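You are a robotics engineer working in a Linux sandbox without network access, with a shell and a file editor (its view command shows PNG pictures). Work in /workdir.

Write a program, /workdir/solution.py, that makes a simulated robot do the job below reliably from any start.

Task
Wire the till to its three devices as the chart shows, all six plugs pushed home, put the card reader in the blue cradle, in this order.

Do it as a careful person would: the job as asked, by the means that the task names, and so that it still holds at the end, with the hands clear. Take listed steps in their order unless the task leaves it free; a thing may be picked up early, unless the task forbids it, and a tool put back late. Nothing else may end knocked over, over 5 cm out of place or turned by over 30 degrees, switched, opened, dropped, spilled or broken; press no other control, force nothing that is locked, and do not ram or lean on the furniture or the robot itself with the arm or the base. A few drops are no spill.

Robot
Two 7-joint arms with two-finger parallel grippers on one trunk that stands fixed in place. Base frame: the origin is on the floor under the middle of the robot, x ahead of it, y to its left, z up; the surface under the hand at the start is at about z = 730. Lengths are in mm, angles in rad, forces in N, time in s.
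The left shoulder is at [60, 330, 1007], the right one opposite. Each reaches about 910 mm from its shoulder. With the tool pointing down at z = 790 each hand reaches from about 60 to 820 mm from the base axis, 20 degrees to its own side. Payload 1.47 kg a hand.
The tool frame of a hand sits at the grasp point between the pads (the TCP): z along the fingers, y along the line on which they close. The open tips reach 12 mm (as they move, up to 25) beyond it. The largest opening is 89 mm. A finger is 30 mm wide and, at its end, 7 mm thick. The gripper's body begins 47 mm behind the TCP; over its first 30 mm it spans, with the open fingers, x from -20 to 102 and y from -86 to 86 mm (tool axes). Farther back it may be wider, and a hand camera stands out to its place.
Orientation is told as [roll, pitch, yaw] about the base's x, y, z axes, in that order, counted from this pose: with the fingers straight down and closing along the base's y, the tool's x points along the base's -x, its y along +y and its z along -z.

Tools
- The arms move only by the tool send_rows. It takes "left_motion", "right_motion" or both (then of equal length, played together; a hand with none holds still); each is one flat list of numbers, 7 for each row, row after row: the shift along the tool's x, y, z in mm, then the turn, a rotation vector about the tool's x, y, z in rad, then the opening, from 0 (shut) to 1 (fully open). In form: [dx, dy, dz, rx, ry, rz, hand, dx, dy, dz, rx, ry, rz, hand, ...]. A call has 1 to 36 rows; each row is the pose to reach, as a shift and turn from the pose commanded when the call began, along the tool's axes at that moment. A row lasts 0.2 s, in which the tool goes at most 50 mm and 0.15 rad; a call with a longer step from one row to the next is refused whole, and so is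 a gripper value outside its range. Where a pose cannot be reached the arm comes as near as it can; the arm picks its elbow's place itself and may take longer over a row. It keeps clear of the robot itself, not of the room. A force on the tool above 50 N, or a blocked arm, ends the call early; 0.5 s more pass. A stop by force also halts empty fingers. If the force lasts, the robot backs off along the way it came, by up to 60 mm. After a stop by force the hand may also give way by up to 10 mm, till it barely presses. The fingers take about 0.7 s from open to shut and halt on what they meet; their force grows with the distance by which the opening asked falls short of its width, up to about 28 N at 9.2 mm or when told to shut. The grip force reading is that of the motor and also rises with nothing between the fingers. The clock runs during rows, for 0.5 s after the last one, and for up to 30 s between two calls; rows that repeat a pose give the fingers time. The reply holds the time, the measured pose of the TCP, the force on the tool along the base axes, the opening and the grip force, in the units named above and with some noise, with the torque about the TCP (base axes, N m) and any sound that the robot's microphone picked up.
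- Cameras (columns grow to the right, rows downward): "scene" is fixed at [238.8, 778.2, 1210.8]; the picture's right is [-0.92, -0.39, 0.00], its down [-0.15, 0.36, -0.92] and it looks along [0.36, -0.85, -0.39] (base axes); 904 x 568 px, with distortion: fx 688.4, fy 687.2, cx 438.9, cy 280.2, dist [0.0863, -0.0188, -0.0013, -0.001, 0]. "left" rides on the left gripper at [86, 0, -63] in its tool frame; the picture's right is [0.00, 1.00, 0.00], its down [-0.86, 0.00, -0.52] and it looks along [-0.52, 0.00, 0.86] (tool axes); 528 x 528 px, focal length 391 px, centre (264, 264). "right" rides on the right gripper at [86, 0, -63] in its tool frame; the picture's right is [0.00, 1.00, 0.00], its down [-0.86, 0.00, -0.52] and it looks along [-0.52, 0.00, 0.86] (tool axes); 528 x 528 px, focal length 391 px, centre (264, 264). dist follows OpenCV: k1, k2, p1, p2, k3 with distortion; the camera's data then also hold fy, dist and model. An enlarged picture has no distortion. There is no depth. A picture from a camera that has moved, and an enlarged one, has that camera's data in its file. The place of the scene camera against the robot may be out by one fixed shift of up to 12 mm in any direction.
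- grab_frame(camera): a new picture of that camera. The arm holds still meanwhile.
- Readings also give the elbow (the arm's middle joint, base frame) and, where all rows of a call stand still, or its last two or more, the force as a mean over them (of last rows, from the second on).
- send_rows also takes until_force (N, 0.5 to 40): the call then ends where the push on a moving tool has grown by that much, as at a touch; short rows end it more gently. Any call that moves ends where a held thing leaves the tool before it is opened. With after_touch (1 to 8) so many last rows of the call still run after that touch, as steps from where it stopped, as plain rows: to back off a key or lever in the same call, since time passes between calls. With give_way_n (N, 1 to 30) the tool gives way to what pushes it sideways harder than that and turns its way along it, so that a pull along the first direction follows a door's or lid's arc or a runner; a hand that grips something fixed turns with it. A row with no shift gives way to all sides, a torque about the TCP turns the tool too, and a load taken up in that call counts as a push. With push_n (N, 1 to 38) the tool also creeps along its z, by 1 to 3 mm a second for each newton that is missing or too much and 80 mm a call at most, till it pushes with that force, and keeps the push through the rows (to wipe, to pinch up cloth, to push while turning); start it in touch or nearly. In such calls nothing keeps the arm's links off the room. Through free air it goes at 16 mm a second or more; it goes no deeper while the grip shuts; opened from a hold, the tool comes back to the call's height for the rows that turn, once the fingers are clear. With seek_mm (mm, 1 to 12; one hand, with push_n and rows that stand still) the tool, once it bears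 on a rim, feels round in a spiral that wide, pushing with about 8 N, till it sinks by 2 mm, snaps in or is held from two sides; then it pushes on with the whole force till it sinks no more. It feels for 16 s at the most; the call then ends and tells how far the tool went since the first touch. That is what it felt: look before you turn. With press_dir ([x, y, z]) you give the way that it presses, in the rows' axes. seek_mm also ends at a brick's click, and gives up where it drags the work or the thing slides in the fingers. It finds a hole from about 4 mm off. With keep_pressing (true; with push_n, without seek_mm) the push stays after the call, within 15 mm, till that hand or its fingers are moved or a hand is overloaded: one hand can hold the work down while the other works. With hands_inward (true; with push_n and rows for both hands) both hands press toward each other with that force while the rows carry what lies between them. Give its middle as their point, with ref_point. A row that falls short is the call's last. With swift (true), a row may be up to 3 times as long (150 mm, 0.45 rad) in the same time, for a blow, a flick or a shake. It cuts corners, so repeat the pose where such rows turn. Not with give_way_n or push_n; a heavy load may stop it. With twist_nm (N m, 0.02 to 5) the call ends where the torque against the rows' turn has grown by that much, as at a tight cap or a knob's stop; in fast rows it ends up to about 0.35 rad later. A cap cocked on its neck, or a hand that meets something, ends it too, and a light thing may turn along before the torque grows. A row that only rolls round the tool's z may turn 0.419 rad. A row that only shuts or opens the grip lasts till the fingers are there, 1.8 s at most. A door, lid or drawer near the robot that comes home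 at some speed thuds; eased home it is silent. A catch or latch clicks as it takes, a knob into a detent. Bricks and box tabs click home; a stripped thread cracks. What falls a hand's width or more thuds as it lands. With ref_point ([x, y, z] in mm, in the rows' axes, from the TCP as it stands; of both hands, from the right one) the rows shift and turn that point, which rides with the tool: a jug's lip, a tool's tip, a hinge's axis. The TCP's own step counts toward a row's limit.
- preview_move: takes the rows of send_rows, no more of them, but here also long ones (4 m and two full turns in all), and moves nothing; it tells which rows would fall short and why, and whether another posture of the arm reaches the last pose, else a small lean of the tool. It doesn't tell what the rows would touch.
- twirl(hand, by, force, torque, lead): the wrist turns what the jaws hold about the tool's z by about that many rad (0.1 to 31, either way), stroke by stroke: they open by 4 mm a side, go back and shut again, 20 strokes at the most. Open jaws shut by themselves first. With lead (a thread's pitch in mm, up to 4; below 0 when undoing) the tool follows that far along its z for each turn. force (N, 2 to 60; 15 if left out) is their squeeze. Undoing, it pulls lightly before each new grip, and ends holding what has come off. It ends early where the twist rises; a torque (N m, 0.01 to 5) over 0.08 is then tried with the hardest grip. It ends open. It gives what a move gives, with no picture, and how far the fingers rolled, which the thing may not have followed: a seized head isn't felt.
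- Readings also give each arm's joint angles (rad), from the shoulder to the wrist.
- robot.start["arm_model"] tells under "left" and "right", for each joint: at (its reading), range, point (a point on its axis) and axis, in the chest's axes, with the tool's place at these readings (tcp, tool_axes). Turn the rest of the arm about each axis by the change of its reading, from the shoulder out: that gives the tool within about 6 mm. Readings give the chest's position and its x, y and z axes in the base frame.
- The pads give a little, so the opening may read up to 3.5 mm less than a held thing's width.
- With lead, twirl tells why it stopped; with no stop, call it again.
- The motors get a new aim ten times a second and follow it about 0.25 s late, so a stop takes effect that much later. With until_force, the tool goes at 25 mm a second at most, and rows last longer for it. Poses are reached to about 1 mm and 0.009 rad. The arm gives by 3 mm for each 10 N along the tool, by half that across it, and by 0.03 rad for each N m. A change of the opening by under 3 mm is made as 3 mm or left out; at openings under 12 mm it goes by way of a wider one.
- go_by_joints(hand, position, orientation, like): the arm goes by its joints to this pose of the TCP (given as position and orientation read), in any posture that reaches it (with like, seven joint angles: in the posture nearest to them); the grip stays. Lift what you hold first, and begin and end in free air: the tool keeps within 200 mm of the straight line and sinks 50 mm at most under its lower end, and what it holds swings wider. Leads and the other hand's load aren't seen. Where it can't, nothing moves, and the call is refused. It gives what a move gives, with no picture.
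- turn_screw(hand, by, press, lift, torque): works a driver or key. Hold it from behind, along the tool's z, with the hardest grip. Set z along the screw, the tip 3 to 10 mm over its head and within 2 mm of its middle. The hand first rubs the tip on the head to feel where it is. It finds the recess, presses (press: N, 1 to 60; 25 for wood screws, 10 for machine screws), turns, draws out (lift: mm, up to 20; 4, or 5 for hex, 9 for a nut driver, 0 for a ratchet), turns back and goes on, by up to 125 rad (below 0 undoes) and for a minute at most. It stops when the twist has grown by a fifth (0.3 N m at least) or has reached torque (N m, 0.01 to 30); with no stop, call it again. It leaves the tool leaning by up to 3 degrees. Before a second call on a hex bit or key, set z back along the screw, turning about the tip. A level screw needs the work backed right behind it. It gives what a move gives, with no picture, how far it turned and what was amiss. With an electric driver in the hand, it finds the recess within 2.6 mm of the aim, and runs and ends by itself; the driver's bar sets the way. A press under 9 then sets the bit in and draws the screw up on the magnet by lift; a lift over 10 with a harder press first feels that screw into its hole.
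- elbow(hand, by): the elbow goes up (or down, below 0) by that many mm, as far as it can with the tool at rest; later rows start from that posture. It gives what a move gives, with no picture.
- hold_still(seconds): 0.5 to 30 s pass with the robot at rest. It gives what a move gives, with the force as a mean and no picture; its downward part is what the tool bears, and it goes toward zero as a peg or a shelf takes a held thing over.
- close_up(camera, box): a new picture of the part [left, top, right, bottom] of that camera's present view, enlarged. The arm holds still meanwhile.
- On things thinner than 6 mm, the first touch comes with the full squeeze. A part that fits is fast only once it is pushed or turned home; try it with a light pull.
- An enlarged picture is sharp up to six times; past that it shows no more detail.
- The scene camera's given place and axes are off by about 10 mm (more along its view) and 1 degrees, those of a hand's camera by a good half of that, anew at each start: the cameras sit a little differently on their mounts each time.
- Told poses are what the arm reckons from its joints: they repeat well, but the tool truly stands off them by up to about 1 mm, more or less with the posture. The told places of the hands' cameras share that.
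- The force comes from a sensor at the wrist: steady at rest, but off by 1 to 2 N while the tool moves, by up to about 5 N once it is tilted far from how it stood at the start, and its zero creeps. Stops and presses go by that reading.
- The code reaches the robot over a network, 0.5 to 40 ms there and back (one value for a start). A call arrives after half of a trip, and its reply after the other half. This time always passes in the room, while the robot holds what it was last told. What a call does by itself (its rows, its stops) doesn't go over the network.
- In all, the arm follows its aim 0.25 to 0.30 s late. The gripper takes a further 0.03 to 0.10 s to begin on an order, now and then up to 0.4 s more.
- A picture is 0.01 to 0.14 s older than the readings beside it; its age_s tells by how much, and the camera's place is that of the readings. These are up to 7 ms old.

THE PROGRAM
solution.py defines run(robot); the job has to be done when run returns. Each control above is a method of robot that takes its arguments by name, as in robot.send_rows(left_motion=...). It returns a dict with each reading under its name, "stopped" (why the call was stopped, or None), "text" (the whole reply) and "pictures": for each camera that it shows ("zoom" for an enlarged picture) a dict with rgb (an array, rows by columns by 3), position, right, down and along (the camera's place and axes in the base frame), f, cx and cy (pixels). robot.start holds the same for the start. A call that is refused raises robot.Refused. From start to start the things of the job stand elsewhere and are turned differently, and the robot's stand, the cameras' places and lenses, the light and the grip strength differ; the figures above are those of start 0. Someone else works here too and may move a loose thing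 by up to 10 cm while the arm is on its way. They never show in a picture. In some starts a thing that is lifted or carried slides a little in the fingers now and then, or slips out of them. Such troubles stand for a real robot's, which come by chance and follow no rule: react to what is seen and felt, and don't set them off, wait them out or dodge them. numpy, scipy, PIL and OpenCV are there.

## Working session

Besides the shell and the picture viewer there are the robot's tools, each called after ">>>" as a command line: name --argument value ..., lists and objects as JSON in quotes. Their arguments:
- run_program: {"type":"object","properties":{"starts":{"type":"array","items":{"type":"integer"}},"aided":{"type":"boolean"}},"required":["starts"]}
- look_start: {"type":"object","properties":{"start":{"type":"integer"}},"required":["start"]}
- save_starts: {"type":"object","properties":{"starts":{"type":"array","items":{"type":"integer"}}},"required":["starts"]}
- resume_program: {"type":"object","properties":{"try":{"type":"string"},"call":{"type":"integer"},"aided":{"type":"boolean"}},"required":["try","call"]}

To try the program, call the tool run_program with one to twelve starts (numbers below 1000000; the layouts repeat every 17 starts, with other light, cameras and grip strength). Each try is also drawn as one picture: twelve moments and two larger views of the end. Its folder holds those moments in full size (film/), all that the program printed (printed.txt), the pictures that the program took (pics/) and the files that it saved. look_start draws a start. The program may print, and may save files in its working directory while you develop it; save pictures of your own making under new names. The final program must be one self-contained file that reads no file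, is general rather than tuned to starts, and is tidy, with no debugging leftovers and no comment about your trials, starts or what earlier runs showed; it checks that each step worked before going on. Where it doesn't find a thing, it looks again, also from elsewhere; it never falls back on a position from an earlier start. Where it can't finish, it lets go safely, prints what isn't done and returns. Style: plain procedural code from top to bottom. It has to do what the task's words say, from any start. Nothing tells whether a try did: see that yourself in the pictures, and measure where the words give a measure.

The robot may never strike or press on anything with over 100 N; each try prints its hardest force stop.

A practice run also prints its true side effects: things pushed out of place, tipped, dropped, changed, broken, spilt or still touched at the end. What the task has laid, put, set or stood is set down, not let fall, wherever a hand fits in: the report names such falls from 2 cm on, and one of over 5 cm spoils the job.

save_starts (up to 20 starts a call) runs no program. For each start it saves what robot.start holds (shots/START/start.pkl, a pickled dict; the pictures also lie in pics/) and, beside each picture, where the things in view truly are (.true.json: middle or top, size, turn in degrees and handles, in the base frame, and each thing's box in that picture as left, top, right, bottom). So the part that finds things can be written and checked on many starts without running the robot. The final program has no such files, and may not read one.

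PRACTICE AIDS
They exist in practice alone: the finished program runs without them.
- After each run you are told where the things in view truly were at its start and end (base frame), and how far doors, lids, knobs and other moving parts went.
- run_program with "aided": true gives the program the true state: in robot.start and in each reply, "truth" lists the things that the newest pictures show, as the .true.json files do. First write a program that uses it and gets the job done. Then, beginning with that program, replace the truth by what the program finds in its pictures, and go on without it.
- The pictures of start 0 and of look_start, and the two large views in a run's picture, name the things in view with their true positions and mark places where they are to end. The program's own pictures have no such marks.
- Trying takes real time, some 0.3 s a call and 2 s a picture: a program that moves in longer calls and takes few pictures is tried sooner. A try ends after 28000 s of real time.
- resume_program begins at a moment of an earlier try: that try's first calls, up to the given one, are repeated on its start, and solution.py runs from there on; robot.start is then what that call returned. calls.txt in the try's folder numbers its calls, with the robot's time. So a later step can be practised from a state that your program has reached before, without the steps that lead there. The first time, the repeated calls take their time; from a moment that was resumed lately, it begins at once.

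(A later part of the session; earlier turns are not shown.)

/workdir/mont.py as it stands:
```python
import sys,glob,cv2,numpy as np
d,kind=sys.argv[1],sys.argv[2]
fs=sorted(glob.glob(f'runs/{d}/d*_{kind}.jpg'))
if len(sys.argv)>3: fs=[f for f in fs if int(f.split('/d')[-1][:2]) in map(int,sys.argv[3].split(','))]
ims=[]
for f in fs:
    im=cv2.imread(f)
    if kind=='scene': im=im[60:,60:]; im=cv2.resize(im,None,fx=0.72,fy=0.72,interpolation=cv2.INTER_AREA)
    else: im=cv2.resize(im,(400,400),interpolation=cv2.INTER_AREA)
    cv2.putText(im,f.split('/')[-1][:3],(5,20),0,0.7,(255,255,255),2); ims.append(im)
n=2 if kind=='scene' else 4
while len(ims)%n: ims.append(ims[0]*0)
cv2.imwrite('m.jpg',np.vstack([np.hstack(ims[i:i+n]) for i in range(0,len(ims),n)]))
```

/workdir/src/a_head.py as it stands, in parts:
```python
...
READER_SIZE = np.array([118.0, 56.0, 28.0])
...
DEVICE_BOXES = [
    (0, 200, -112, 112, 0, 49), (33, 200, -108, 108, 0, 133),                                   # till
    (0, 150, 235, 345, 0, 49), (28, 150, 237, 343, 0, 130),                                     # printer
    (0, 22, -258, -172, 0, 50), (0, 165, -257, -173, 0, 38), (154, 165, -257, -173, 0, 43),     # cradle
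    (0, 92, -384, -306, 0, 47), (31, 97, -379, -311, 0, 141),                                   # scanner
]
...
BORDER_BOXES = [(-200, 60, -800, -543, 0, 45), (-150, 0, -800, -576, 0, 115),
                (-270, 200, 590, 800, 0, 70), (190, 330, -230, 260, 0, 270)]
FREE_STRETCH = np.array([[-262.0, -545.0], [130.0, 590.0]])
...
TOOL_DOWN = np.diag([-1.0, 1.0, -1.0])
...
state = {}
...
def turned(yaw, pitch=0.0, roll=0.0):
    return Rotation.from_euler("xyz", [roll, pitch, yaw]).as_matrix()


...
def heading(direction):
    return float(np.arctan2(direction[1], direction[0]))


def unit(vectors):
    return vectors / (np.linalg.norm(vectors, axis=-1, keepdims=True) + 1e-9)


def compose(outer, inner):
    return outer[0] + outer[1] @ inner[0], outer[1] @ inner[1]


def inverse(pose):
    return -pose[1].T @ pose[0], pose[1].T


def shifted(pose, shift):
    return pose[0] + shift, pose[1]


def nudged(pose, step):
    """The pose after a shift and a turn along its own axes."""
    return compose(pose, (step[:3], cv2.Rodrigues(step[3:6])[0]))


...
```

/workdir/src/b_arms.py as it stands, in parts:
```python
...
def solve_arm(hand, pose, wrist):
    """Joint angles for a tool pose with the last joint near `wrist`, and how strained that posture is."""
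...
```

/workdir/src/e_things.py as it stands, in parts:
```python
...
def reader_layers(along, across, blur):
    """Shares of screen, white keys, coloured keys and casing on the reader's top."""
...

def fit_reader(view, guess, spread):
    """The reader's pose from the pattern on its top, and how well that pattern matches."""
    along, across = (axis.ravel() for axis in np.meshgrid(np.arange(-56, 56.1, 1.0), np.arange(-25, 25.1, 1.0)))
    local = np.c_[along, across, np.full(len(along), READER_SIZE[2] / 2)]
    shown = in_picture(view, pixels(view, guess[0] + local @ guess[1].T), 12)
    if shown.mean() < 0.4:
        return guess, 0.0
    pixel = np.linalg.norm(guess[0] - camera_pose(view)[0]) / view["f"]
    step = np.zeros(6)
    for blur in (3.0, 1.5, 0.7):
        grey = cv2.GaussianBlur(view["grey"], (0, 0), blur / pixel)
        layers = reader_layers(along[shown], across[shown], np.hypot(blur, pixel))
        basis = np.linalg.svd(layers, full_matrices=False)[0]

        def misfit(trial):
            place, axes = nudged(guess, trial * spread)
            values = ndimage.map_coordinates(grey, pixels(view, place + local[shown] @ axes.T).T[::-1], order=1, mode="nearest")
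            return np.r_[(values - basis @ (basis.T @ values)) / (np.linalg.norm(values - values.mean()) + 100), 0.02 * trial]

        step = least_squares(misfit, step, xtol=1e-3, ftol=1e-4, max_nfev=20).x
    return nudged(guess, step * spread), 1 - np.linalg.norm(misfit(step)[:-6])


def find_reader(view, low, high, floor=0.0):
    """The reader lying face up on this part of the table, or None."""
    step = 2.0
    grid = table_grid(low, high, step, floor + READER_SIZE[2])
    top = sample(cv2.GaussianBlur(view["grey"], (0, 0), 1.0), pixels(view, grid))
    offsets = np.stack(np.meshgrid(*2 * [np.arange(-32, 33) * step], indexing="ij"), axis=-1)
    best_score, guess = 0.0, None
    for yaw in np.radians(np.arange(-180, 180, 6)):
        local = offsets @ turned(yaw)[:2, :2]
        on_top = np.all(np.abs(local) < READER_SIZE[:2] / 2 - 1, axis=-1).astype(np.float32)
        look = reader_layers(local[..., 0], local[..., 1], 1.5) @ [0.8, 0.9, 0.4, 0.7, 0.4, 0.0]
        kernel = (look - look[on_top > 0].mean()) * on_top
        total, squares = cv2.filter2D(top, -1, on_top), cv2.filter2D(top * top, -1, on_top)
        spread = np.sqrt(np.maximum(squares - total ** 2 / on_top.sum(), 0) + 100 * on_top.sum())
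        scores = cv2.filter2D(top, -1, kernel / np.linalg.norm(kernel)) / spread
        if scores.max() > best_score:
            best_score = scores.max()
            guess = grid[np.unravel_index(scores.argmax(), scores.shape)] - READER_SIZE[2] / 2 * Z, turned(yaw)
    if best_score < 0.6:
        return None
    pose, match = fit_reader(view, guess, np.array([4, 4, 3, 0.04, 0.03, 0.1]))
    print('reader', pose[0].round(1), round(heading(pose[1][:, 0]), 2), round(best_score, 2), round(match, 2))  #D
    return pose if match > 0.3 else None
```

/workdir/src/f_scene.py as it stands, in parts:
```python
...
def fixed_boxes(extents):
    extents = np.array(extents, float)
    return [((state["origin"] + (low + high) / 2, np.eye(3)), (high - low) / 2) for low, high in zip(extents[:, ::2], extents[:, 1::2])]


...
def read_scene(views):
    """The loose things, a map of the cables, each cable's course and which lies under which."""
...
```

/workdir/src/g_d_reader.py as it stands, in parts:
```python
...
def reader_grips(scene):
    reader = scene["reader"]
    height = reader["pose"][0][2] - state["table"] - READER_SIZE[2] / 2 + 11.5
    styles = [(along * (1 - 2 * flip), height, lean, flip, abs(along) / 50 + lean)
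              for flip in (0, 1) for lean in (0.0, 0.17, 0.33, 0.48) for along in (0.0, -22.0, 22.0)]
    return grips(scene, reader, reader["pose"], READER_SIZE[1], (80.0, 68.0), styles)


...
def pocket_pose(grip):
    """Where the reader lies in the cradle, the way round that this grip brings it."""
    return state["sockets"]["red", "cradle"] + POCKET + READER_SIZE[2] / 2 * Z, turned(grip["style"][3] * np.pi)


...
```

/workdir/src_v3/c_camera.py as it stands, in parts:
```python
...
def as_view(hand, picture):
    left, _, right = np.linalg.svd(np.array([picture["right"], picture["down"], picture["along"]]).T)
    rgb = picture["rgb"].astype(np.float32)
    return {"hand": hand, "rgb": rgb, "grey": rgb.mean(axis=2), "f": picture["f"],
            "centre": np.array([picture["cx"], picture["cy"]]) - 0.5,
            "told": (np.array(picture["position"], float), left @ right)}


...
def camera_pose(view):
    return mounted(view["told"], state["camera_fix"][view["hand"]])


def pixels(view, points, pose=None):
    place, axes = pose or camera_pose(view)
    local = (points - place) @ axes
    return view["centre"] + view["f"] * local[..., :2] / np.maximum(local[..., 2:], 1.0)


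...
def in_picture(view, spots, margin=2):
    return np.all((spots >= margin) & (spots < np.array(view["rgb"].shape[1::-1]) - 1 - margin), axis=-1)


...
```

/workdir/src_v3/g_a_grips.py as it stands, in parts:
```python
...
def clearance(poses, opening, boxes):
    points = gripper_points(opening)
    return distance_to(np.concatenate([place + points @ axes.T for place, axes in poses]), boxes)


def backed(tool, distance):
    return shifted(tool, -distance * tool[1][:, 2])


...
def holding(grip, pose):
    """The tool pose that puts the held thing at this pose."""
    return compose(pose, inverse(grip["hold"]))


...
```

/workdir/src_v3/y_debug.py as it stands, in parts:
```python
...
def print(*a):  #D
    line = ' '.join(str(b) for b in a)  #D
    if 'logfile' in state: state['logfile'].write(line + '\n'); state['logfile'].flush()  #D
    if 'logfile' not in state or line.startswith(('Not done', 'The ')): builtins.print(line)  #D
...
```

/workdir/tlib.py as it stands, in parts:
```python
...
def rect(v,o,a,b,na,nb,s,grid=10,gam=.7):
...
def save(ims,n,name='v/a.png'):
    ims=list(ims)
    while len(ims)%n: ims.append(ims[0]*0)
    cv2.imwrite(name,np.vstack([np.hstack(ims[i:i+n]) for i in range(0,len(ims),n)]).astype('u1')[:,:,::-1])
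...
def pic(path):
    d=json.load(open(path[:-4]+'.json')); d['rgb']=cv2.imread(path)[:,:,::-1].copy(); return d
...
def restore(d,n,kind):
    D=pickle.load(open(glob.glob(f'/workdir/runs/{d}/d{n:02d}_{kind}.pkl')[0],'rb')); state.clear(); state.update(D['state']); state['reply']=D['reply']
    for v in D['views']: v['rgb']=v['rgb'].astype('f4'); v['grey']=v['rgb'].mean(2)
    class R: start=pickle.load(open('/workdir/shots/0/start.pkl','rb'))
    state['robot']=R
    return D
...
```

View /workdir/m.jpg

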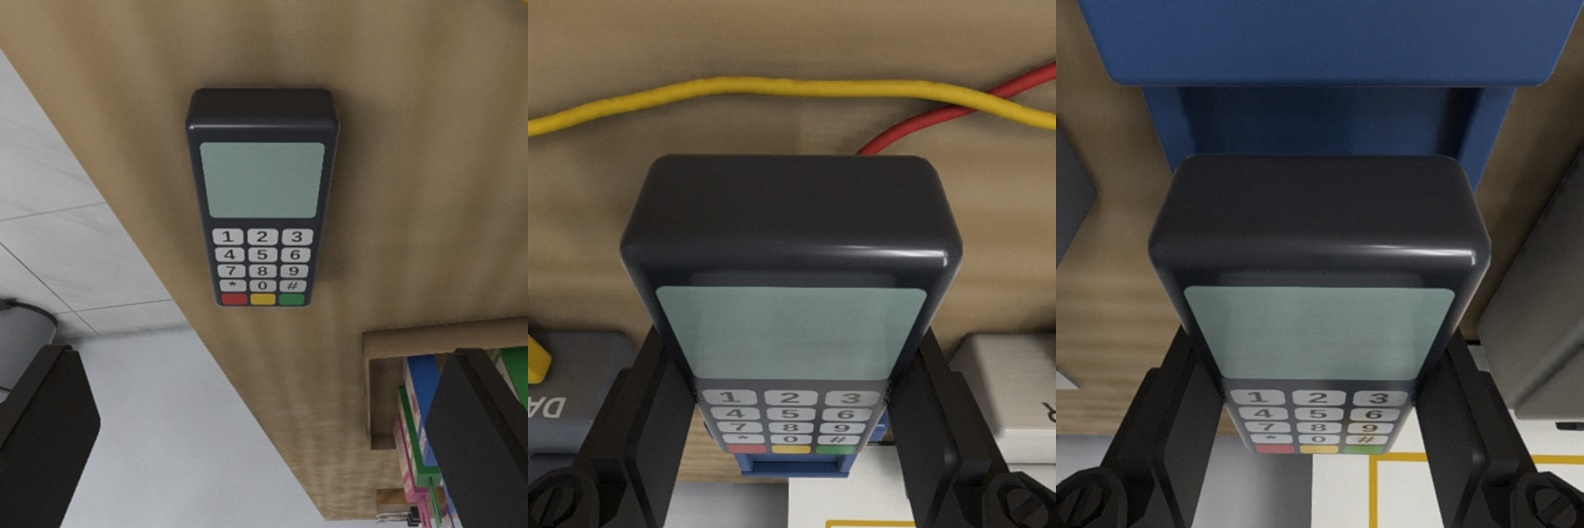

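```bash
cd /workdir; cp -r src src_v4; python - <<'E'
import re
p='src/e_things.py'; s=open(p).read()
old=s[s.index('def fit_reader'):s.index('def find_reader')]
new='''def fit_reader(view, guess, spread):
    """The reader's pose from the pattern on its top, and how well that pattern matches under any even glare."""
    along, across = (axis.ravel() for axis in np.meshgrid(np.arange(-56, 56.1, 1.0), np.arange(-25, 25.1, 1.0)))
    local = np.c_[along, across, np.full(len(along), READER_SIZE[2] / 2)]
    shown = in_picture(view, pixels(view, guess[0] + local @ guess[1].T), 12)
    if shown.mean() < 0.4:
        return guess, 0.0
    along, across, local = along[shown], across[shown], local[shown]
    glare = np.linalg.qr(np.c_[np.vander(along / 56, 3), across])[0]
    sight = (guess[0] - camera_pose(view)[0]) @ guess[1]
    pixel = np.linalg.norm(sight) / view["f"]
    step = np.zeros(6)
    for blur in (3.0, 1.5, 0.7):
        grey = cv2.GaussianBlur(view["grey"], (0, 0), blur / pixel * abs(unit(sight)[2]))
        basis = np.linalg.qr(np.c_[glare, reader_layers(along, across, np.hypot(blur, pixel))[:, :-1]])[0]

        def misfit(trial):
            place, axes = nudged(guess, trial * spread)
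            spots = pixels(view, place + local @ axes.T)
            values = ndimage.map_coordinates(grey, spots.T[::-1], order=1, mode="nearest", output=float)
            contrast = np.linalg.norm(values - glare @ (glare.T @ values)) + 100
            return np.r_[(values - basis @ (basis.T @ values)) / contrast, 0.02 * trial]

        step = least_squares(misfit, step, xtol=1e-3, ftol=1e-4, max_nfev=20).x
    return nudged(guess, step * spread), 1 - np.linalg.norm(misfit(step)[:-6])


'''
open(p,'w').write(s.replace(old,new))
E
cat > t11.py <<'E'
from tlib import *
import re,os
# replay reader fits: hover + in-hand pictures
def run(d):
    L=open(f'runs/{d}/log.txt').read().split('\n')
    files=sorted(glob.glob(f'runs/{d}/pics/*.png'))
    return L,files
D=restore('011_start48',17,'scene')
sc=read_scene(D['views']); R=sc['reader']['pose']
v=as_view('right',pic('runs/011_start48/pics/628_right.png'))
t=time.time(); p,m=fit_reader(v,R,np.array([4,4,3,.04,.03,.1])); print(p[0].round(1),p[1][:,2].round(3),round(heading(p[1][:,0]),3),m,time.time()-t)
tool=(np.array([510.9,-294.4,766.9]),turned(-1.786,-0.335,-0.005)@TOOL_DOWN); hold=compose(inverse(tool),p)
for n,tp,o in ((638,[618.8,-116.2,804.5],[-0.004,-0.344,-0.007]),(642,[784.7,-116.4,823.4],[-0.005,-0.333,-0.005])):
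    v=as_view('right',pic(f'runs/011_start48/pics/{n}_right.png')); T=(np.array(tp),turned(o[2],o[1],o[0])@TOOL_DOWN); e=compose(T,hold)
    for st in ([0]*6,[5,0,0,0,0,0],[-6,0,2,0,.1,0],[0,0,-3,0,-.12,0],[10,0,0,0,0,0],[0,0,0,0,.25,0]):
        g=nudged(e,np.array(st,float)); q,m=fit_reader(v,g,np.array([6,1,3,.02,.1,.02]))
        print(n,st,(q[0]-e[0]).round(1),cv2.Rodrigues(e[1].T@q[1])[0].ravel().round(3),round(m,2))
E
python t11.py
```

```text
reader [ 510.8 -302.9  743.1] 1.36 0.87 0.65
[ 510.  -303.   742.8] [ 0.002 -0.002  1.   ] 1.359 0.6521274396151678 0.39675211906433105
638 [0, 0, 0, 0, 0, 0] [ 2.  -1.3 -0. ] [ 0.004  0.011 -0.011] 0.54
638 [5, 0, 0, 0, 0, 0] [ 1.9 -1.3 -0. ] [ 0.004  0.011 -0.011] 0.54
638 [-6, 0, 2, 0, 0.1, 0] [ 2.  -1.3 -0.1] [ 0.004  0.011 -0.011] 0.54
638 [0, 0, -3, 0, -0.12, 0] [ 1.9 -1.3 -0. ] [ 0.004  0.01  -0.01 ] 0.54
638 [10, 0, 0, 0, 0, 0] [ 1.3 -1.4  0.2] [ 0.004  0.009 -0.007] 0.54
638 [0, 0, 0, 0, 0.25, 0] [21.8  0.9 -7.2] [0.008 0.431 0.089] 0.26
642 [0, 0, 0, 0, 0, 0] [ 1.2 -1.3  0.4] [ 0.002  0.005 -0.005] 0.52
642 [5, 0, 0, 0, 0, 0] [ 1.2 -1.3  0.4] [ 0.003  0.006 -0.005] 0.52
642 [-6, 0, 2, 0, 0.1, 0] [ 1.2 -1.3  0.4] [ 0.003  0.006 -0.005] 0.52
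642 [0, 0, -3, 0, -0.12, 0] [ 1.2 -1.3  0.5] [ 0.002  0.005 -0.004] 0.51
642 [10, 0, 0, 0, 0, 0] [-7.2 -1.7  1.4] [ 0.134  0.011 -0.02 ] 0.2
642 [0, 0, 0, 0, 0.25, 0] [12.6  1.  -6.6] [-0.045  0.24   0.084] 0.25
```

```bash
cd /workdir; cat > t12.py <<'E'
from tlib import *
import re,os
ims=[]
for s in (34,35,40,42,44,46,47,48,49,50):
    d=f'011_start{s}'; L=open(f'runs/{d}/log.txt').read()
    D=restore(d,2,'scene')
    T=re.findall(r'truth card reader .*\[(\S+), (\S+), (\S+)\] (\d+)',L)
    out=[]
    for v in D['views']:
        low, high = state["origin"][:2] + FREE_STRETCH; y=v['told'][0][1]
        p=find_reader(v,(low[0], max(y - 320, low[1] - 40)), (high[0], y + 320))
    print(s,T,state['table'])
E
python t12.py; python - <<'E'
import os; os.chdir('/workdir')
from tlib import *
D=restore('011_start48',17,'scene')
v=as_view('right',pic('runs/011_start48/pics/628_right.png'))
p,m=fit_reader(v,(np.array([510,-302,744.]),turned(1.36)),np.array([4,4,.1,.01,.01,.1])); print(p,m)
im=rect(v,p[0]+14*p[1][:,2],p[1][:,0],p[1][:,1],65,35,0.1,grid=10)
A,B=np.meshgrid(np.arange(-65,65,.1),np.arange(-35,35,.1)); l=reader_layers(A,B,.1)[...,-1]; im[np.abs(l-.5)<.3]=(255,0,0)
save([im],1,'m.jpg')
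E
```

```text
reader [ 615.1 -400.1  743.4] 0.47 0.83 0.61
34 [('613.0', '-397.0', '744.0', '0')] 730.4756471646667
reader [ 584.9 -507.5  743.5] -2.57 0.85 0.65
35 [('585.0', '-506.0', '744.0', '0'), ('585.0', '-506.0', '744.0', '0')] 729.928955776748
reader [ 592.1 -213.5  744.4] 2.89 0.87 0.66
40 [('594.0', '-213.0', '744.0', '0')] 727.4280268822131
reader [ 549.2 -419.5  743.7] 2.61 0.88 0.61
42 [('545.0', '-368.0', '744.0', '0'), ('552.0', '-420.0', '744.0', '0')] 728.9064068716185
reader [ 637.4 -419.9  743.1] -2.2 0.87 0.52
44 [('599.0', '-381.0', '744.0', '0'), ('637.0', '-419.0', '744.0', '0'), ('639.0', '-420.0', '744.0', '0'), ('638.0', '-420.0', '744.0', '0'), ('637.0', '-420.0', '744.0', '0'), ('638.0', '-419.0', '744.0', '0'), ('639.0', '-420.0', '744.0', '0'), ('638.0', '-419.0', '744.0', '0'), ('638.0', '-419.0', '744.0', '0'), ('639.0', '-419.0', '744.0', '0'), ('638.0', '-420.0', '744.0', '0'), ('639.0', '-420.0', '744.0', '0'), ('638.0', '-420.0', '744.0', '0'), ('639.0', '-420.0', '744.0', '0'), ('638.0', '-420.0', '744.0', '0'), ('638.0', '-420.0', '744.0', '0'), ('637.0', '-419.0', '744.0', '0'), ('638.0', '-420.0', '744.0', '0'), ('637.0', '-419.0', '744.0', '0'), ('638.0', '-419.0', '744.0', '0'), ('638.0', '-419.0', '744.0', '0'), ('638.0', '-420.0', '744.0', '0'), ('638.0', '-419.0', '744.0', '0'), ('638.0', '-420.0', '744.0', '0'), ('638.0', '-420.0', '744.0', '0'), ('638.0', '-419.0', '744.0', '0'), ('638.0', '-419.0', '744.0', '0'), ('639.0', '-420.0', '744.0', '0'), ('638.0', '-419.0', '744.0', '0'), ('638.0', '-419.0', '744.0', '0'), ('637.0', '-419.0', '744.0', '0'), ('638.0', '-420.0', '744.0', '0'), ('639.0', '-418.0', '744.0', '0'), ('638.0', '-419.0', '744.0', '0'), ('638.0', '-420.0', '744.0', '0'), ('638.0', '-419.0', '744.0', '0')]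 727.9542353592864
reader [ 501.2 -354.   742.7] 2.63 0.87 0.59
46 [('502.0', '-353.0', '744.0', '0')] 730.5396534217308
reader [ 618.5 -320.9  744.7] 2.6 0.9 0.67
47 [('610.0', '-276.0', '744.0', '0'), ('617.0', '-321.0', '744.0', '0')] 730.2481196332315
reader [ 510.8 -302.5  743.3] 1.36 0.87 0.65
48 [('510.0', '-302.0', '744.0', '0'), ('567.0', '-116.0', '748.0', '3'), ('567.0', '-116.0', '748.0', '3')] 730.2651367023385
reader [ 573.5 -388.8  743.3] 0.0 0.85 0.57
49 [('576.0', '-293.0', '744.0', '0'), ('573.0', '-386.0', '744.0', '0')] 727.945860700003
reader [ 629.5 -537.6  742.7] 0.0 0.88 0.58
50 [('629.0', '-432.0', '744.0', '0'), ('629.0', '-537.0', '744.0', '0')] 729.821991516259
(array([ 510.28687541, -301.82075364,  743.92309782]), array([[ 2.10660456e-01, -9.77559231e-01, -3.49993459e-04],
       [ 9.77511590e-01,  2.10653700e-01, -9.80358472e-03],
       [ 9.65731215e-03,  1.72310497e-03,  9.99951882e-01]])) 0.6478456697883195
```

View /workdir/m.jpg

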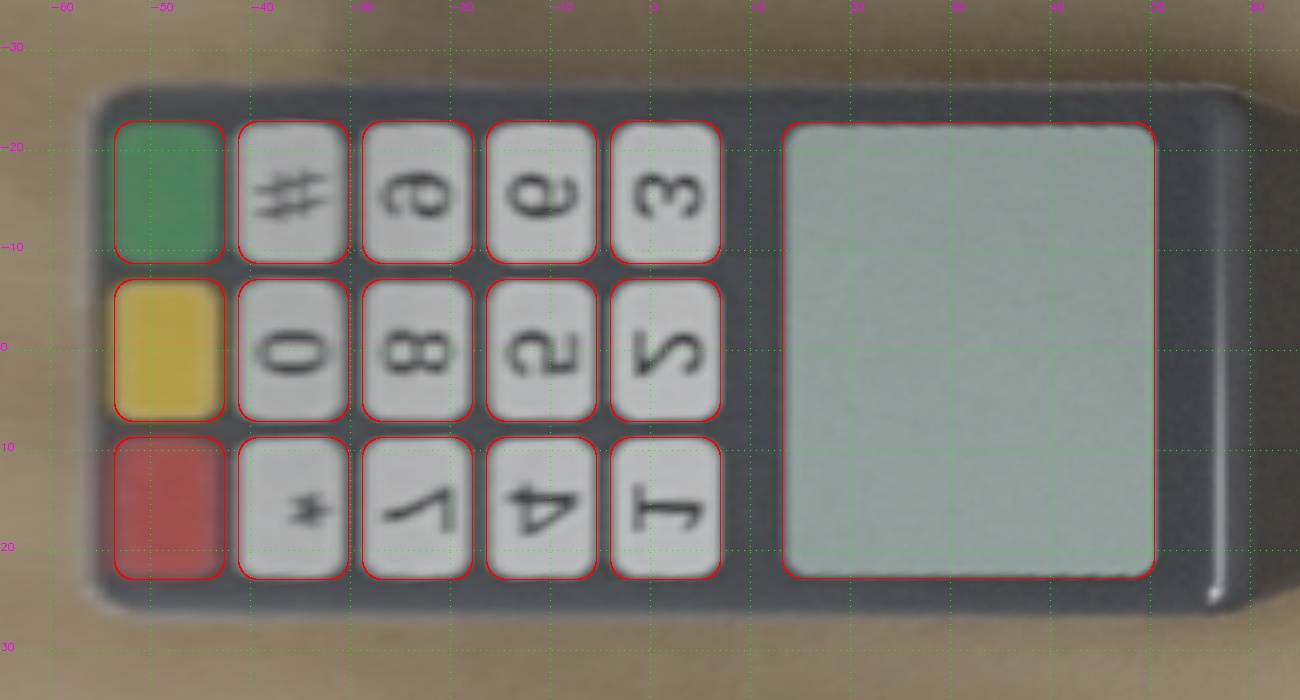

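```bash
cd /workdir; grep -n "saved d.*scene" runs/011_start47/log.txt | tail -5; grep -n -E "^DO|saved d.*scene" runs/011_start44/log.txt | sed -n 1,32p; python - <<'E'
import os; os.chdir('/workdir')
from tlib import *
n=int(sorted(glob.glob('runs/011_start47/d*_scene.pkl'))[-1].split('/')[-1][1:3])
D=restore('011_start47',n,'scene'); low, high = state["origin"][:2] + FREE_STRETCH
for v in D['views']:
    y=v['told'][0][1]
    for fl in (0,15,30):
        print(round(y),fl); p=find_reader(v,(low[0], max(y - 320, low[1] - 40)), (high[0], y + 320),fl)
        if p is not None: print(p[1][:,2].round(3))
E
```

```text
627:  saved d14_scene real 900
726:  saved d16_scene real 1029
792:  saved d17_scene real 1181
833:  saved d18_scene real 1263
876:  saved d19_scene real 1360
38:  saved d01_scene real 103
39:DO shift_reader   right [-0.   11.49  0.    1.  ] [ 600. -382.  742.] [ 596. -419.  742.] call 50
65:  saved d02_scene real 168
67:DO shift_plug yellow ('yellow', 'scanner') left [-7.    1.2   0.17  0.  ] [567. -33. 735.] [ 466. -159.  735.] call 77
101:  saved d03_scene real 252
103:DO pull_plug red ('red', 'cradle') right [0.   0.3  0.12 0.  ] [ 691. -231.  736.] [ 581. -231.  736.] call 110
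133:  saved d04_scene real 335
135:DO insert_plug yellow ('yellow', 'till') left [-7.    1.2   0.17  0.  ] [486. 164. 738.]  call 141
235:  saved d06_scene real 483
237:DO insert_plug red ('red', 'till') left [-7.    1.2   0.17  0.  ] [581. -88. 737.]  call 209
332:  saved d08_scene real 610
334:DO insert_plug red ('red', 'cradle') right [-7.    1.2   0.17  0.  ] [ 592. -214.  735.]  call 275
427:  saved d10_scene real 730
429:DO insert_plug yellow ('yellow', 'scanner') right [-7.    1.2   0.17  0.  ] [ 451. -148.  737.]  call 339
532:  saved d12_scene real 862
534:DO shift_plug blue ('blue', 'till') left [-7.    1.2   0.17  0.  ] [552. 257. 738.] [554. 201. 735.] call 408
572:  saved d13_scene real 924
574:DO insert_plug blue ('blue', 'printer') left [-7.    1.2   0.17  0.  ] [527. 435. 736.]  call 441
674:  saved d15_scene real 1056
676:DO insert_plug blue ('blue', 'till') left [-7.    1.2   0.17  0.  ] [554. 200. 736.]  call 508
775:  saved d17_scene real 1177
776:DO shift_reader   right [22.   11.44  0.    0.  ] [ 638. -420.  743.] [ 638. -419.  742.] call 574
813:  saved d18_scene real 1239
814:DO shift_reader   right [-0.   11.51  0.    1.  ] [ 639. -420.  743.] [ 638. -419.  742.] call 606
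853:  saved d19_scene real 1303
854:DO shift_reader   right [-0.   11.66  0.    1.  ] [ 638. -420.  743.] [ 638. -419.  742.] call 640
893:  saved d20_scene real 1385
894:DO shift_reader   right [-0.   11.57  0.    1.  ] [ 638. -420.  743.] [ 638. -419.  742.] call 674
933:  saved d21_scene real 1464
934:DO shift_reader   right [-0.   11.45  0.    1.  ] [ 639. -420.  743.] [ 638. -419.  742.] call 708
973:  saved d22_scene real 1535
974:DO shift_reader   right [-0.   11.57  0.    1.  ] [ 639. -420.  743.] [ 638. -419.  742.] call 742
408 0
408 15
reader [824.1 737.6 763.7] -0.97 0.63 0.41
[ 0.177 -0.373  0.911]
408 30
25 0
reader [616.2 -67.6 758.7] 3.05 0.65 0.35
[0.122 0.101 0.987]
25 15
reader [621.3 -65.7 763. ] 3.13 0.73 0.64
[-0.197  0.007  0.98 ]
25 30
reader [619.3 -64.8 766.2] 3.12 0.8 0.64
[-0.169  0.027  0.985]
-183 0
reader [619.4 -62.5 755.6] -3.03 0.63 0.34
[ 0.117 -0.17   0.978]
-183 15
reader [622.3 -66.7 763.5] -3.12 0.71 0.59
[-0.182 -0.039  0.983]
-183 30
reader [621.1 -67.6 765.5] -3.12 0.77 0.6
[-0.172 -0.028  0.985]
-289 0
reader [617.9 -60.5 752.1] -3.0 0.6 0.3
[ 0.013 -0.103  0.995]
-289 15
reader [623.2 -67.3 761.9] -3.14 0.63 0.56
[-0.221 -0.019  0.975]
-289 30
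reader [618.2 -73.2 770.3] -3.11 0.65 0.55
[-0.186  0.003  0.983]
-130 0
reader [615.4 -65.2 763.1] -3.08 0.65 0.35
[ 0.143 -0.124  0.982]
-130 15
reader [621.4 -66.5 764.8] -3.13 0.75 0.63
[-0.168 -0.042  0.985]
-130 30
reader [620.4 -66.9 766.5] -3.13 0.8 0.63
[-0.153 -0.039  0.987]
4 0
reader [615.4 -66.4 762.9] 3.06 0.65 0.34
[0.143 0.068 0.987]
4 15
reader [621.3 -65.7 764.8] 3.13 0.74 0.62
[-0.176  0.028  0.984]
4 30
reader [620.3 -65.2 766.5] 3.12 0.82 0.62
[-0.161  0.025  0.987]
178 0
178 15
reader [626.7 -79.7 744.6] 2.99 0.63 0.31
[0.069 0.121 0.99 ]
178 30
reader [620.4 -63.  764.7] 3.14 0.67 0.61
[-0.208 -0.028  0.978]
324 0
324 15
324 30
568 0
568 15
reader [838.4 728.5 750.9] 1.64 0.67 0.37
[ 0.148 -0.036  0.988]
568 30
```

```bash
cd /workdir; python - <<'E'
import os; os.chdir('/workdir')
from tlib import *
D=restore('011_start44',18,'scene'); sc=read_scene(D['views']); print(state['origin'])
boxes = fixed_boxes(DEVICE_BOXES + BORDER_BOXES)
G=reader_grips(sc)
for g in G:
    P=[shifted(pocket_pose(g), np.array(shift)) for shift in ([-165, 0, 26], [0, 0, 26], [0, 0, 0])]; T=[holding(g,p) for p in P]
    print(g['hand'],np.round(g['style'],2),round(g['wrist'],2),g['opening'],round(g['strain'],2),'room',round(clearance(T+[backed(T[-1],40)],70,boxes),1),[round(solve_arm(g['hand'],t,g['wrist'])[1],2) for t in T])
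E
sed -n 39,52p runs/011_start44/log.txt | cut -c1-230; python mont.py 011_start44 scene 1,2,18
```

```text
reader [ 639.6 -420.5  742.3] -2.62 0.89 0.52
[653.04393018  51.00162476 727.95423536]
right [-0.   10.99  0.    1.  ] 2.45 80.0 0.0 room 9.2 [np.float64(0.77), inf, inf]
right [-22.    10.99   0.     1.  ] 2.48 80.0 0.0 room 9.2 [np.float64(0.78), inf, inf]
right [-22.    10.99   0.17   1.  ] 2.34 80.0 0.01 room 9.1 [np.float64(0.72), np.float64(1.06), np.float64(1.04)]
right [22.   10.99  0.    0.  ] -0.72 80.0 0.0 room 9.2 [np.float64(0.2), inf, np.float64(1.78)]
right [22.   10.99  0.    1.  ] 2.42 80.0 0.0 room 9.2 [np.float64(0.77), np.float64(1.09), np.float64(1.07)]
DO shift_reader   right [-0.   11.49  0.    1.  ] [ 600. -382.  742.] [ 596. -419.  742.] call 50
   71 l go_b [319.8, 519.8, 1060.4] [0.0, 0.002, 1.026] F[0.3, 0.0, -0.1] w88.8 j3,7 -0.182,-2.648   
   72 l send [320.0, 520.1, 1059.4] [0.002, 0.002, 1.035] F[-0.1, 0.0, 0.0] w88.8 j3,7 -0.18,-2.639   
   78 r go_b [549.6, -381.7, 952.6] [0.002, 0.0, 0.935] F[0.3, 0.1, 0.0] w88.8 j3,7 0.08,2.107   
   79 r send [600.6, -381.9, 851.7] [0.002, 0.002, 0.937] F[0.2, 0.1, 0.2] w88.8 j3,7 -0.003,2.108   
  truth card reader [ 0.4  1.5 -2. ] -0.4 [599.0, -381.0, 744.0] 0 0.6
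  reaim [-1.   2.3  0. ] 0.002
   81 r send [599.9, -379.5, 826.0] [0.0, 0.0, 0.946] F[0.1, 0.1, 0.4] w80.1 j3,7 -0.003,2.103   
   82 r send [599.5, -379.6, 796.0] [0.002, 0.0, 0.935] F[0.5, 0.0, -0.1] w80.1 j3,7 -0.009,2.11   
   84 r send [599.6, -379.8, 773.3] [-0.007, 0.0, 0.935] F[0.5, 0.2, 0.7] w80.1 j3,7 -0.014,2.11 {'until_force': 4.0} stopped in row 6 (right hand): the force on the tool changed by as much as was asked; the commanded pose now l 
   85 r send [599.6, -379.9, 773.3] [-0.005, -0.002, 0.936] F[0.3, 0.1, 0.6] w80.1 j3,7 -0.014,2.11   
   86 r send [598.8, -379.6, 792.6] [-0.005, -0.002, 0.936] F[0.8, 0.0, 0.3] w80.1 j3,7 -0.016,2.108 {'until_force': 8.0}  
   88 r send [598.8, -379.9, 842.4] [-0.005, -0.002, 0.936] F[0.4, -0.3, -0.2] w80.1 j3,7 -0.024,2.108   
RESULT False
```

View /workdir/m.jpg

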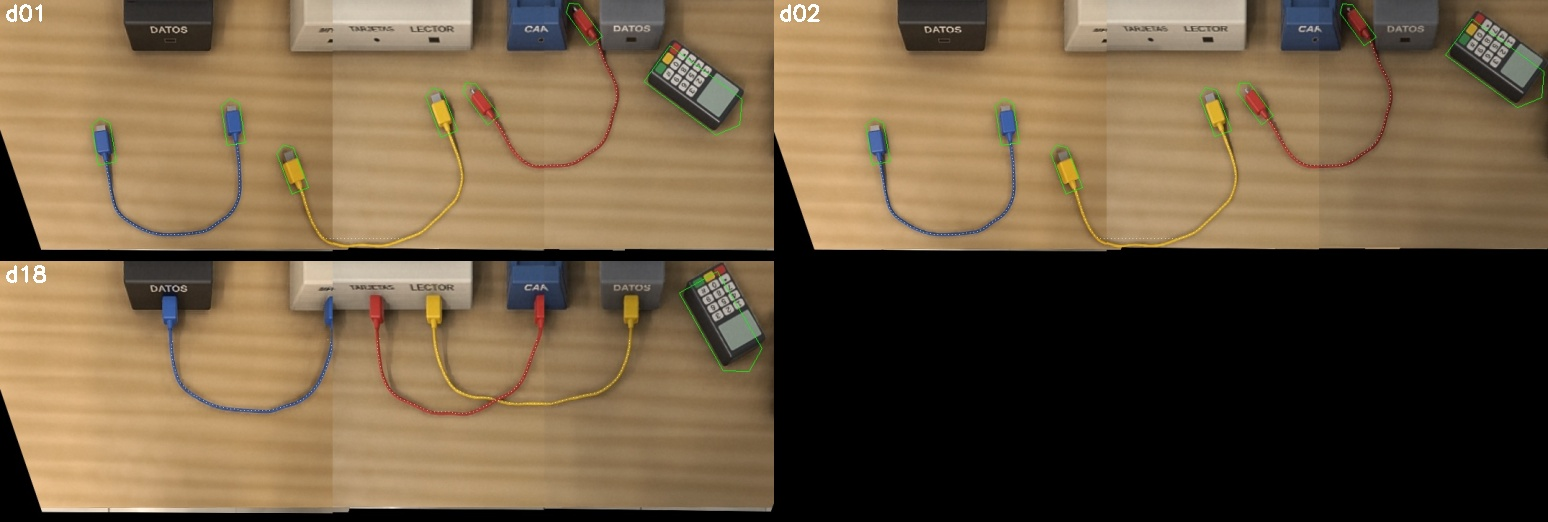

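```bash
cd /workdir; grep -E "^DO|RESULT False|covering|pop" runs/011_start34/log.txt | cut -c1-150; python mont.py 011_start34 scene
```

```text
  covering {'b<y': 3.0}
DO shift_plug yellow ('yellow', 'scanner') left [-7.    1.2   0.17  0.  ] [543. -38. 737.] [ 466. -162.  737.] call 50
  covering {'b<y': 10.7, 'r<y': 5.0}
DO shift_plug red ('red', 'till') right [-7.    1.2   0.17  0.  ] [ 569. -127.  738.] [511. -12. 737.] call 83
  covering {'b<y': 14.8, 'r<y': 5.2, 'y<b': 0.3}
DO shift_plug yellow ('yellow', 'till') left [0.  5.7 0.  0. ] [492. 156. 738.] [556.  78. 737.] call 116
  covering {'r<y': 5.2}
DO insert_plug blue ('blue', 'till') left [-7.    1.2   0.17  0.  ] [567. 136. 738.]  call 147
  covering {'r<y': 4.0}
DO insert_plug blue ('blue', 'printer') left [-7.    1.2   0.17  0.  ] [562. 317. 738.]  call 212
  covering {'r<y': 4.0}
DO insert_plug yellow ('yellow', 'till') right [-7.    1.2   0.17  0.  ] [558.  76. 737.]  call 277
  covering {'r<y': 5.8}
DO insert_plug yellow ('yellow', 'scanner') right [-7.    1.2   0.17  0.  ] [ 467. -165.  737.]  call 343
  covering {}
DO shift_plug red ('red', 'till') left [0.  5.7 0.  0. ] [542. -76. 738.] [509. -12. 737.] call 410
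RESULT False
   534 l send [468.1, -53.1, 954.7] [0.0, 0.005, -0.138] F[0.2, -0.1, -0.2] w88.8 j3,7 0.091,-2.508   ['heard: pop']
  covering {}
DO shift_plug red ('red', 'cradle') right [-7.    1.2   0.17  0.  ] [ 494. -289.  737.] [ 554. -162.  737.] call 445
  covering {'y<r': 5.5}
DO insert_plug red ('red', 'till') right [-7.    1.2   0.33  0.  ] [535. -53. 737.]  call 496
  covering {'y<r': 3.3}
DO insert_plug yellow ('yellow', 'till') right [-7.    1.2   0.17  0.  ] [546. -83. 738.]  call 563
  covering {'y<r': 3.7}
DO insert_plug red ('red', 'cradle') right [-7.    1.2   0.17  0.  ] [ 563. -161.  737.]  call 632
  covering {'y<r': 8.8}
DO cradle_reader   right [ 0.   11.76  0.33  0.  ] [ 615. -399.  744.]  call 700
  covering {'y<r': 10.1}
```

View /workdir/m.jpg

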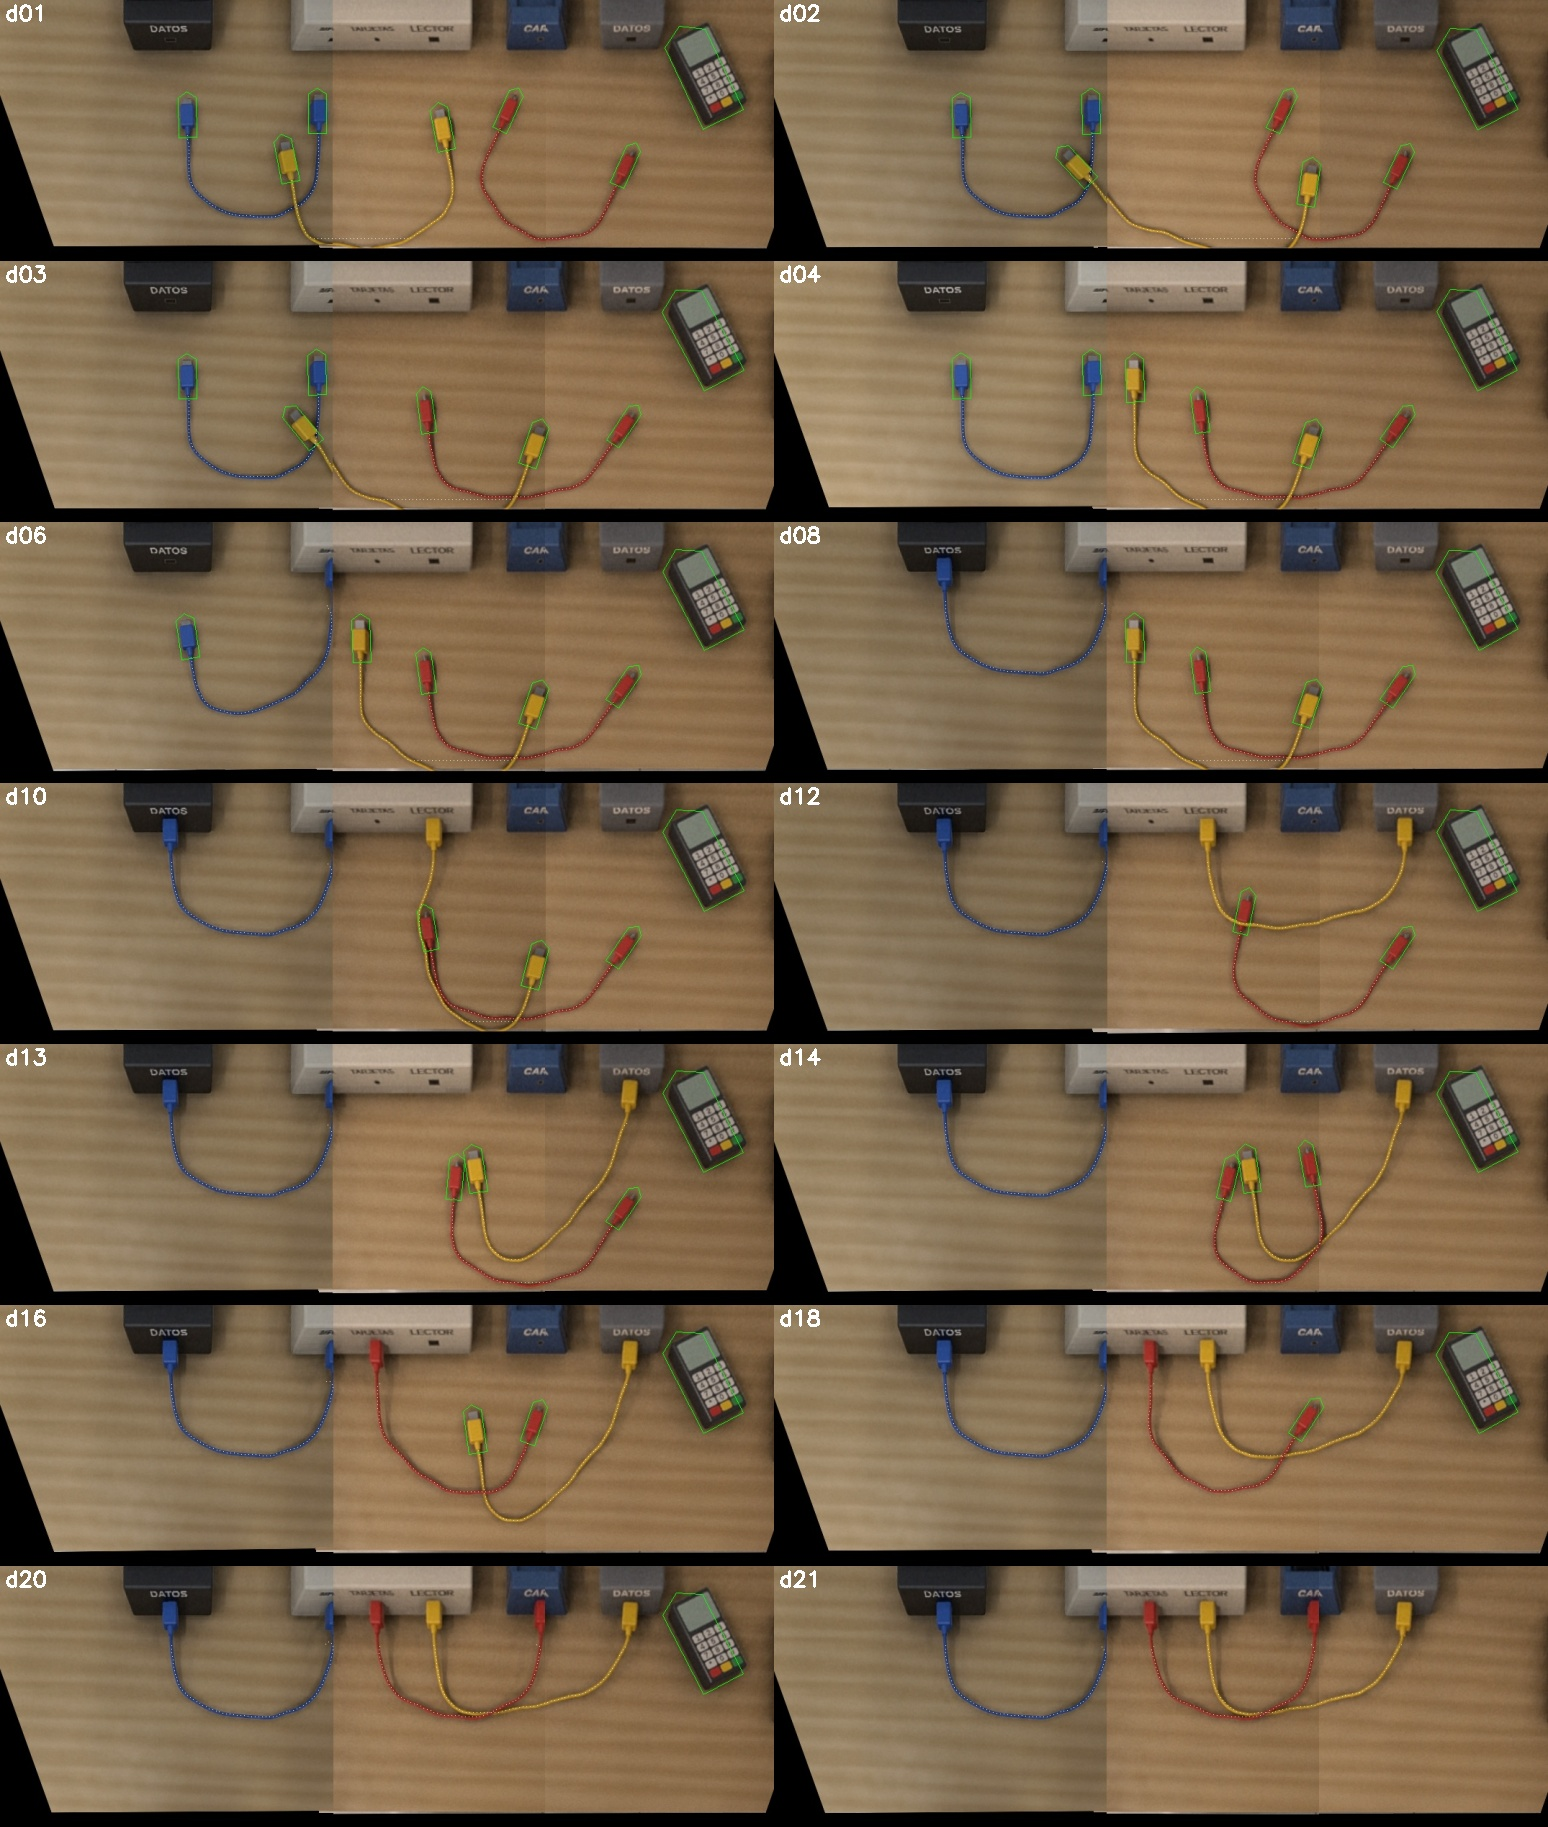

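```bash
cd /workdir; grep -E "^DO|RESULT False|covering|pop" runs/011_start45/log.txt | cut -c1-150; python mont.py 011_start45 scene; python -c "
import cv2; im=cv2.imread('m.jpg'); print(im.shape); cv2.imwrite('m.jpg',cv2.resize(im,None,fx=.8,fy=.8,interpolation=cv2.INTER_AREA))"
```

```text
  covering {}
DO shift_reader   right [-0.  11.5  0.   1. ] [ 573. -390.  742.] [ 572. -485.  742.] call 50
RESULT False
  covering {}
DO shift_reader   right [-0.   11.48  0.    1.  ] [ 573. -389.  742.] [ 572. -485.  742.] call 71
  covering {}
DO shift_plug yellow ('yellow', 'scanner') left [-7.    1.2   0.17  0.  ] [ 576. -104.  735.] [ 517. -180.  736.] call 104
  covering {}
DO pull_plug blue ('blue', 'printer') left [0.  0.3 0.  0. ] [757. 390. 738.] [632. 390. 738.] call 137
  covering {}
DO pull_plug blue ('blue', 'till') left [0.  0.3 0.  0. ] [742. 213. 737.] [632. 213. 737.] call 170
  covering {}
DO shift_plug red ('red', 'cradle') right [-7.    1.2   0.17  0.  ] [ 680. -426.  738.] [ 607. -300.  736.] call 203
  covering {}
DO insert_plug red ('red', 'till') right [-7.    1.2   0.17  0.  ] [ 649. -243.  736.]  call 237
  covering {}
DO insert_plug yellow ('yellow', 'till') right [-7.    1.2   0.17  0.  ] [626.  96. 737.]  call 304
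  covering {'r<y': 6.0}
DO shift_plug yellow ('yellow', 'scanner') right [0.  5.7 0.  0. ] [ 526. -175.  736.] [ 515. -300.  736.] call 372
  covering {'r<y': 9.0, 'y<r': 9.0}
DO pull_plug red ('red', 'cradle') right [0.  0.3 0.  0. ] [ 487. -302.  737.] [ 525. -215.  737.] call 405
  covering {'r<y': 6.0, 'y<r': 6.0}
DO insert_plug blue ('blue', 'till') left [-7.    1.2   0.17  0.  ] [632. 223. 737.]  call 438
  covering {'r<y': 6.0, 'y<r': 6.0}
DO insert_plug blue ('blue', 'printer') left [-7.    1.2   0.17  0.  ] [624. 358. 737.]  call 501
  covering {'r<y': 5.6, 'y<r': 6.5}
DO pull_plug red ('red', 'cradle') right [0.  0.3 0.  0. ] [ 543. -219.  738.] [ 493. -217.  738.] call 567
  covering {'r<y': 9.0, 'y<r': 5.4}
DO insert_plug yellow ('yellow', 'scanner') right [-7.    1.2   0.17  0.  ] [ 551. -198.  737.]  call 598
  covering {'r<y': 17.3, 'y<r': 7.0}
DO shift_plug red ('red', 'cradle') right [-7.    1.2   0.17  0.  ] [ 523. -317.  737.] [ 513. -180.  736.] call 666
  covering {'r<y': 6.1, 'y<r': 5.4}
DO shift_plug red ('red', 'cradle') right [-7.    1.2   0.17  0.  ] [ 520. -250.  737.] [ 513. -180.  736.] call 701
  covering {'r<y': 6.3, 'y<r': 5.2}
DO shift_plug red ('red', 'cradle') right [-7.    1.2   0.17  0.  ] [ 511. -240.  737.] [ 513. -180.  736.] call 736
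  covering {'r<y': 6.2, 'y<r': 4.2}
DO shift_plug red ('red', 'cradle') right [-7.    1.2   0.17  0.  ] [ 511. -230.  738.] [ 513. -180.  736.] call 771
  covering {'r<y': 6.8, 'y<r': 4.9}
DO shift_plug red ('red', 'cradle') right [-7.    1.2   0.17  0.  ] [ 511. -240.  737.] [ 513. -180.  736.] call 806
  covering {'r<y': 6.1, 'y<r': 4.6}
DO shift_plug red ('red', 'cradle') right [-7.    1.2   0.17  0.  ] [ 511. -238.  737.] [ 513. -180.  736.] call 841
  covering {'r<y': 6.0, 'y<r': 4.3}
DO shift_plug red ('red', 'cradle') right [-7.    1.2   0.17  0.  ] [ 510. -237.  737.] [ 513. -180.  736.] call 876
  covering {'r<y': 6.0, 'y<r': 4.1}
DO insert_plug red ('red', 'cradle') right [-7.    1.2   0.17  0.  ] [ 508. -236.  737.]  call 911
  covering {'r<y': 4.5, 'y<r': 32.0}
DO cradle_reader   right [-0.   11.54  0.33  1.  ] [ 574. -485.  744.]  call 979
  covering {'r<y': 6.4, 'y<r': 29.6}
(3132, 1548, 3)
```

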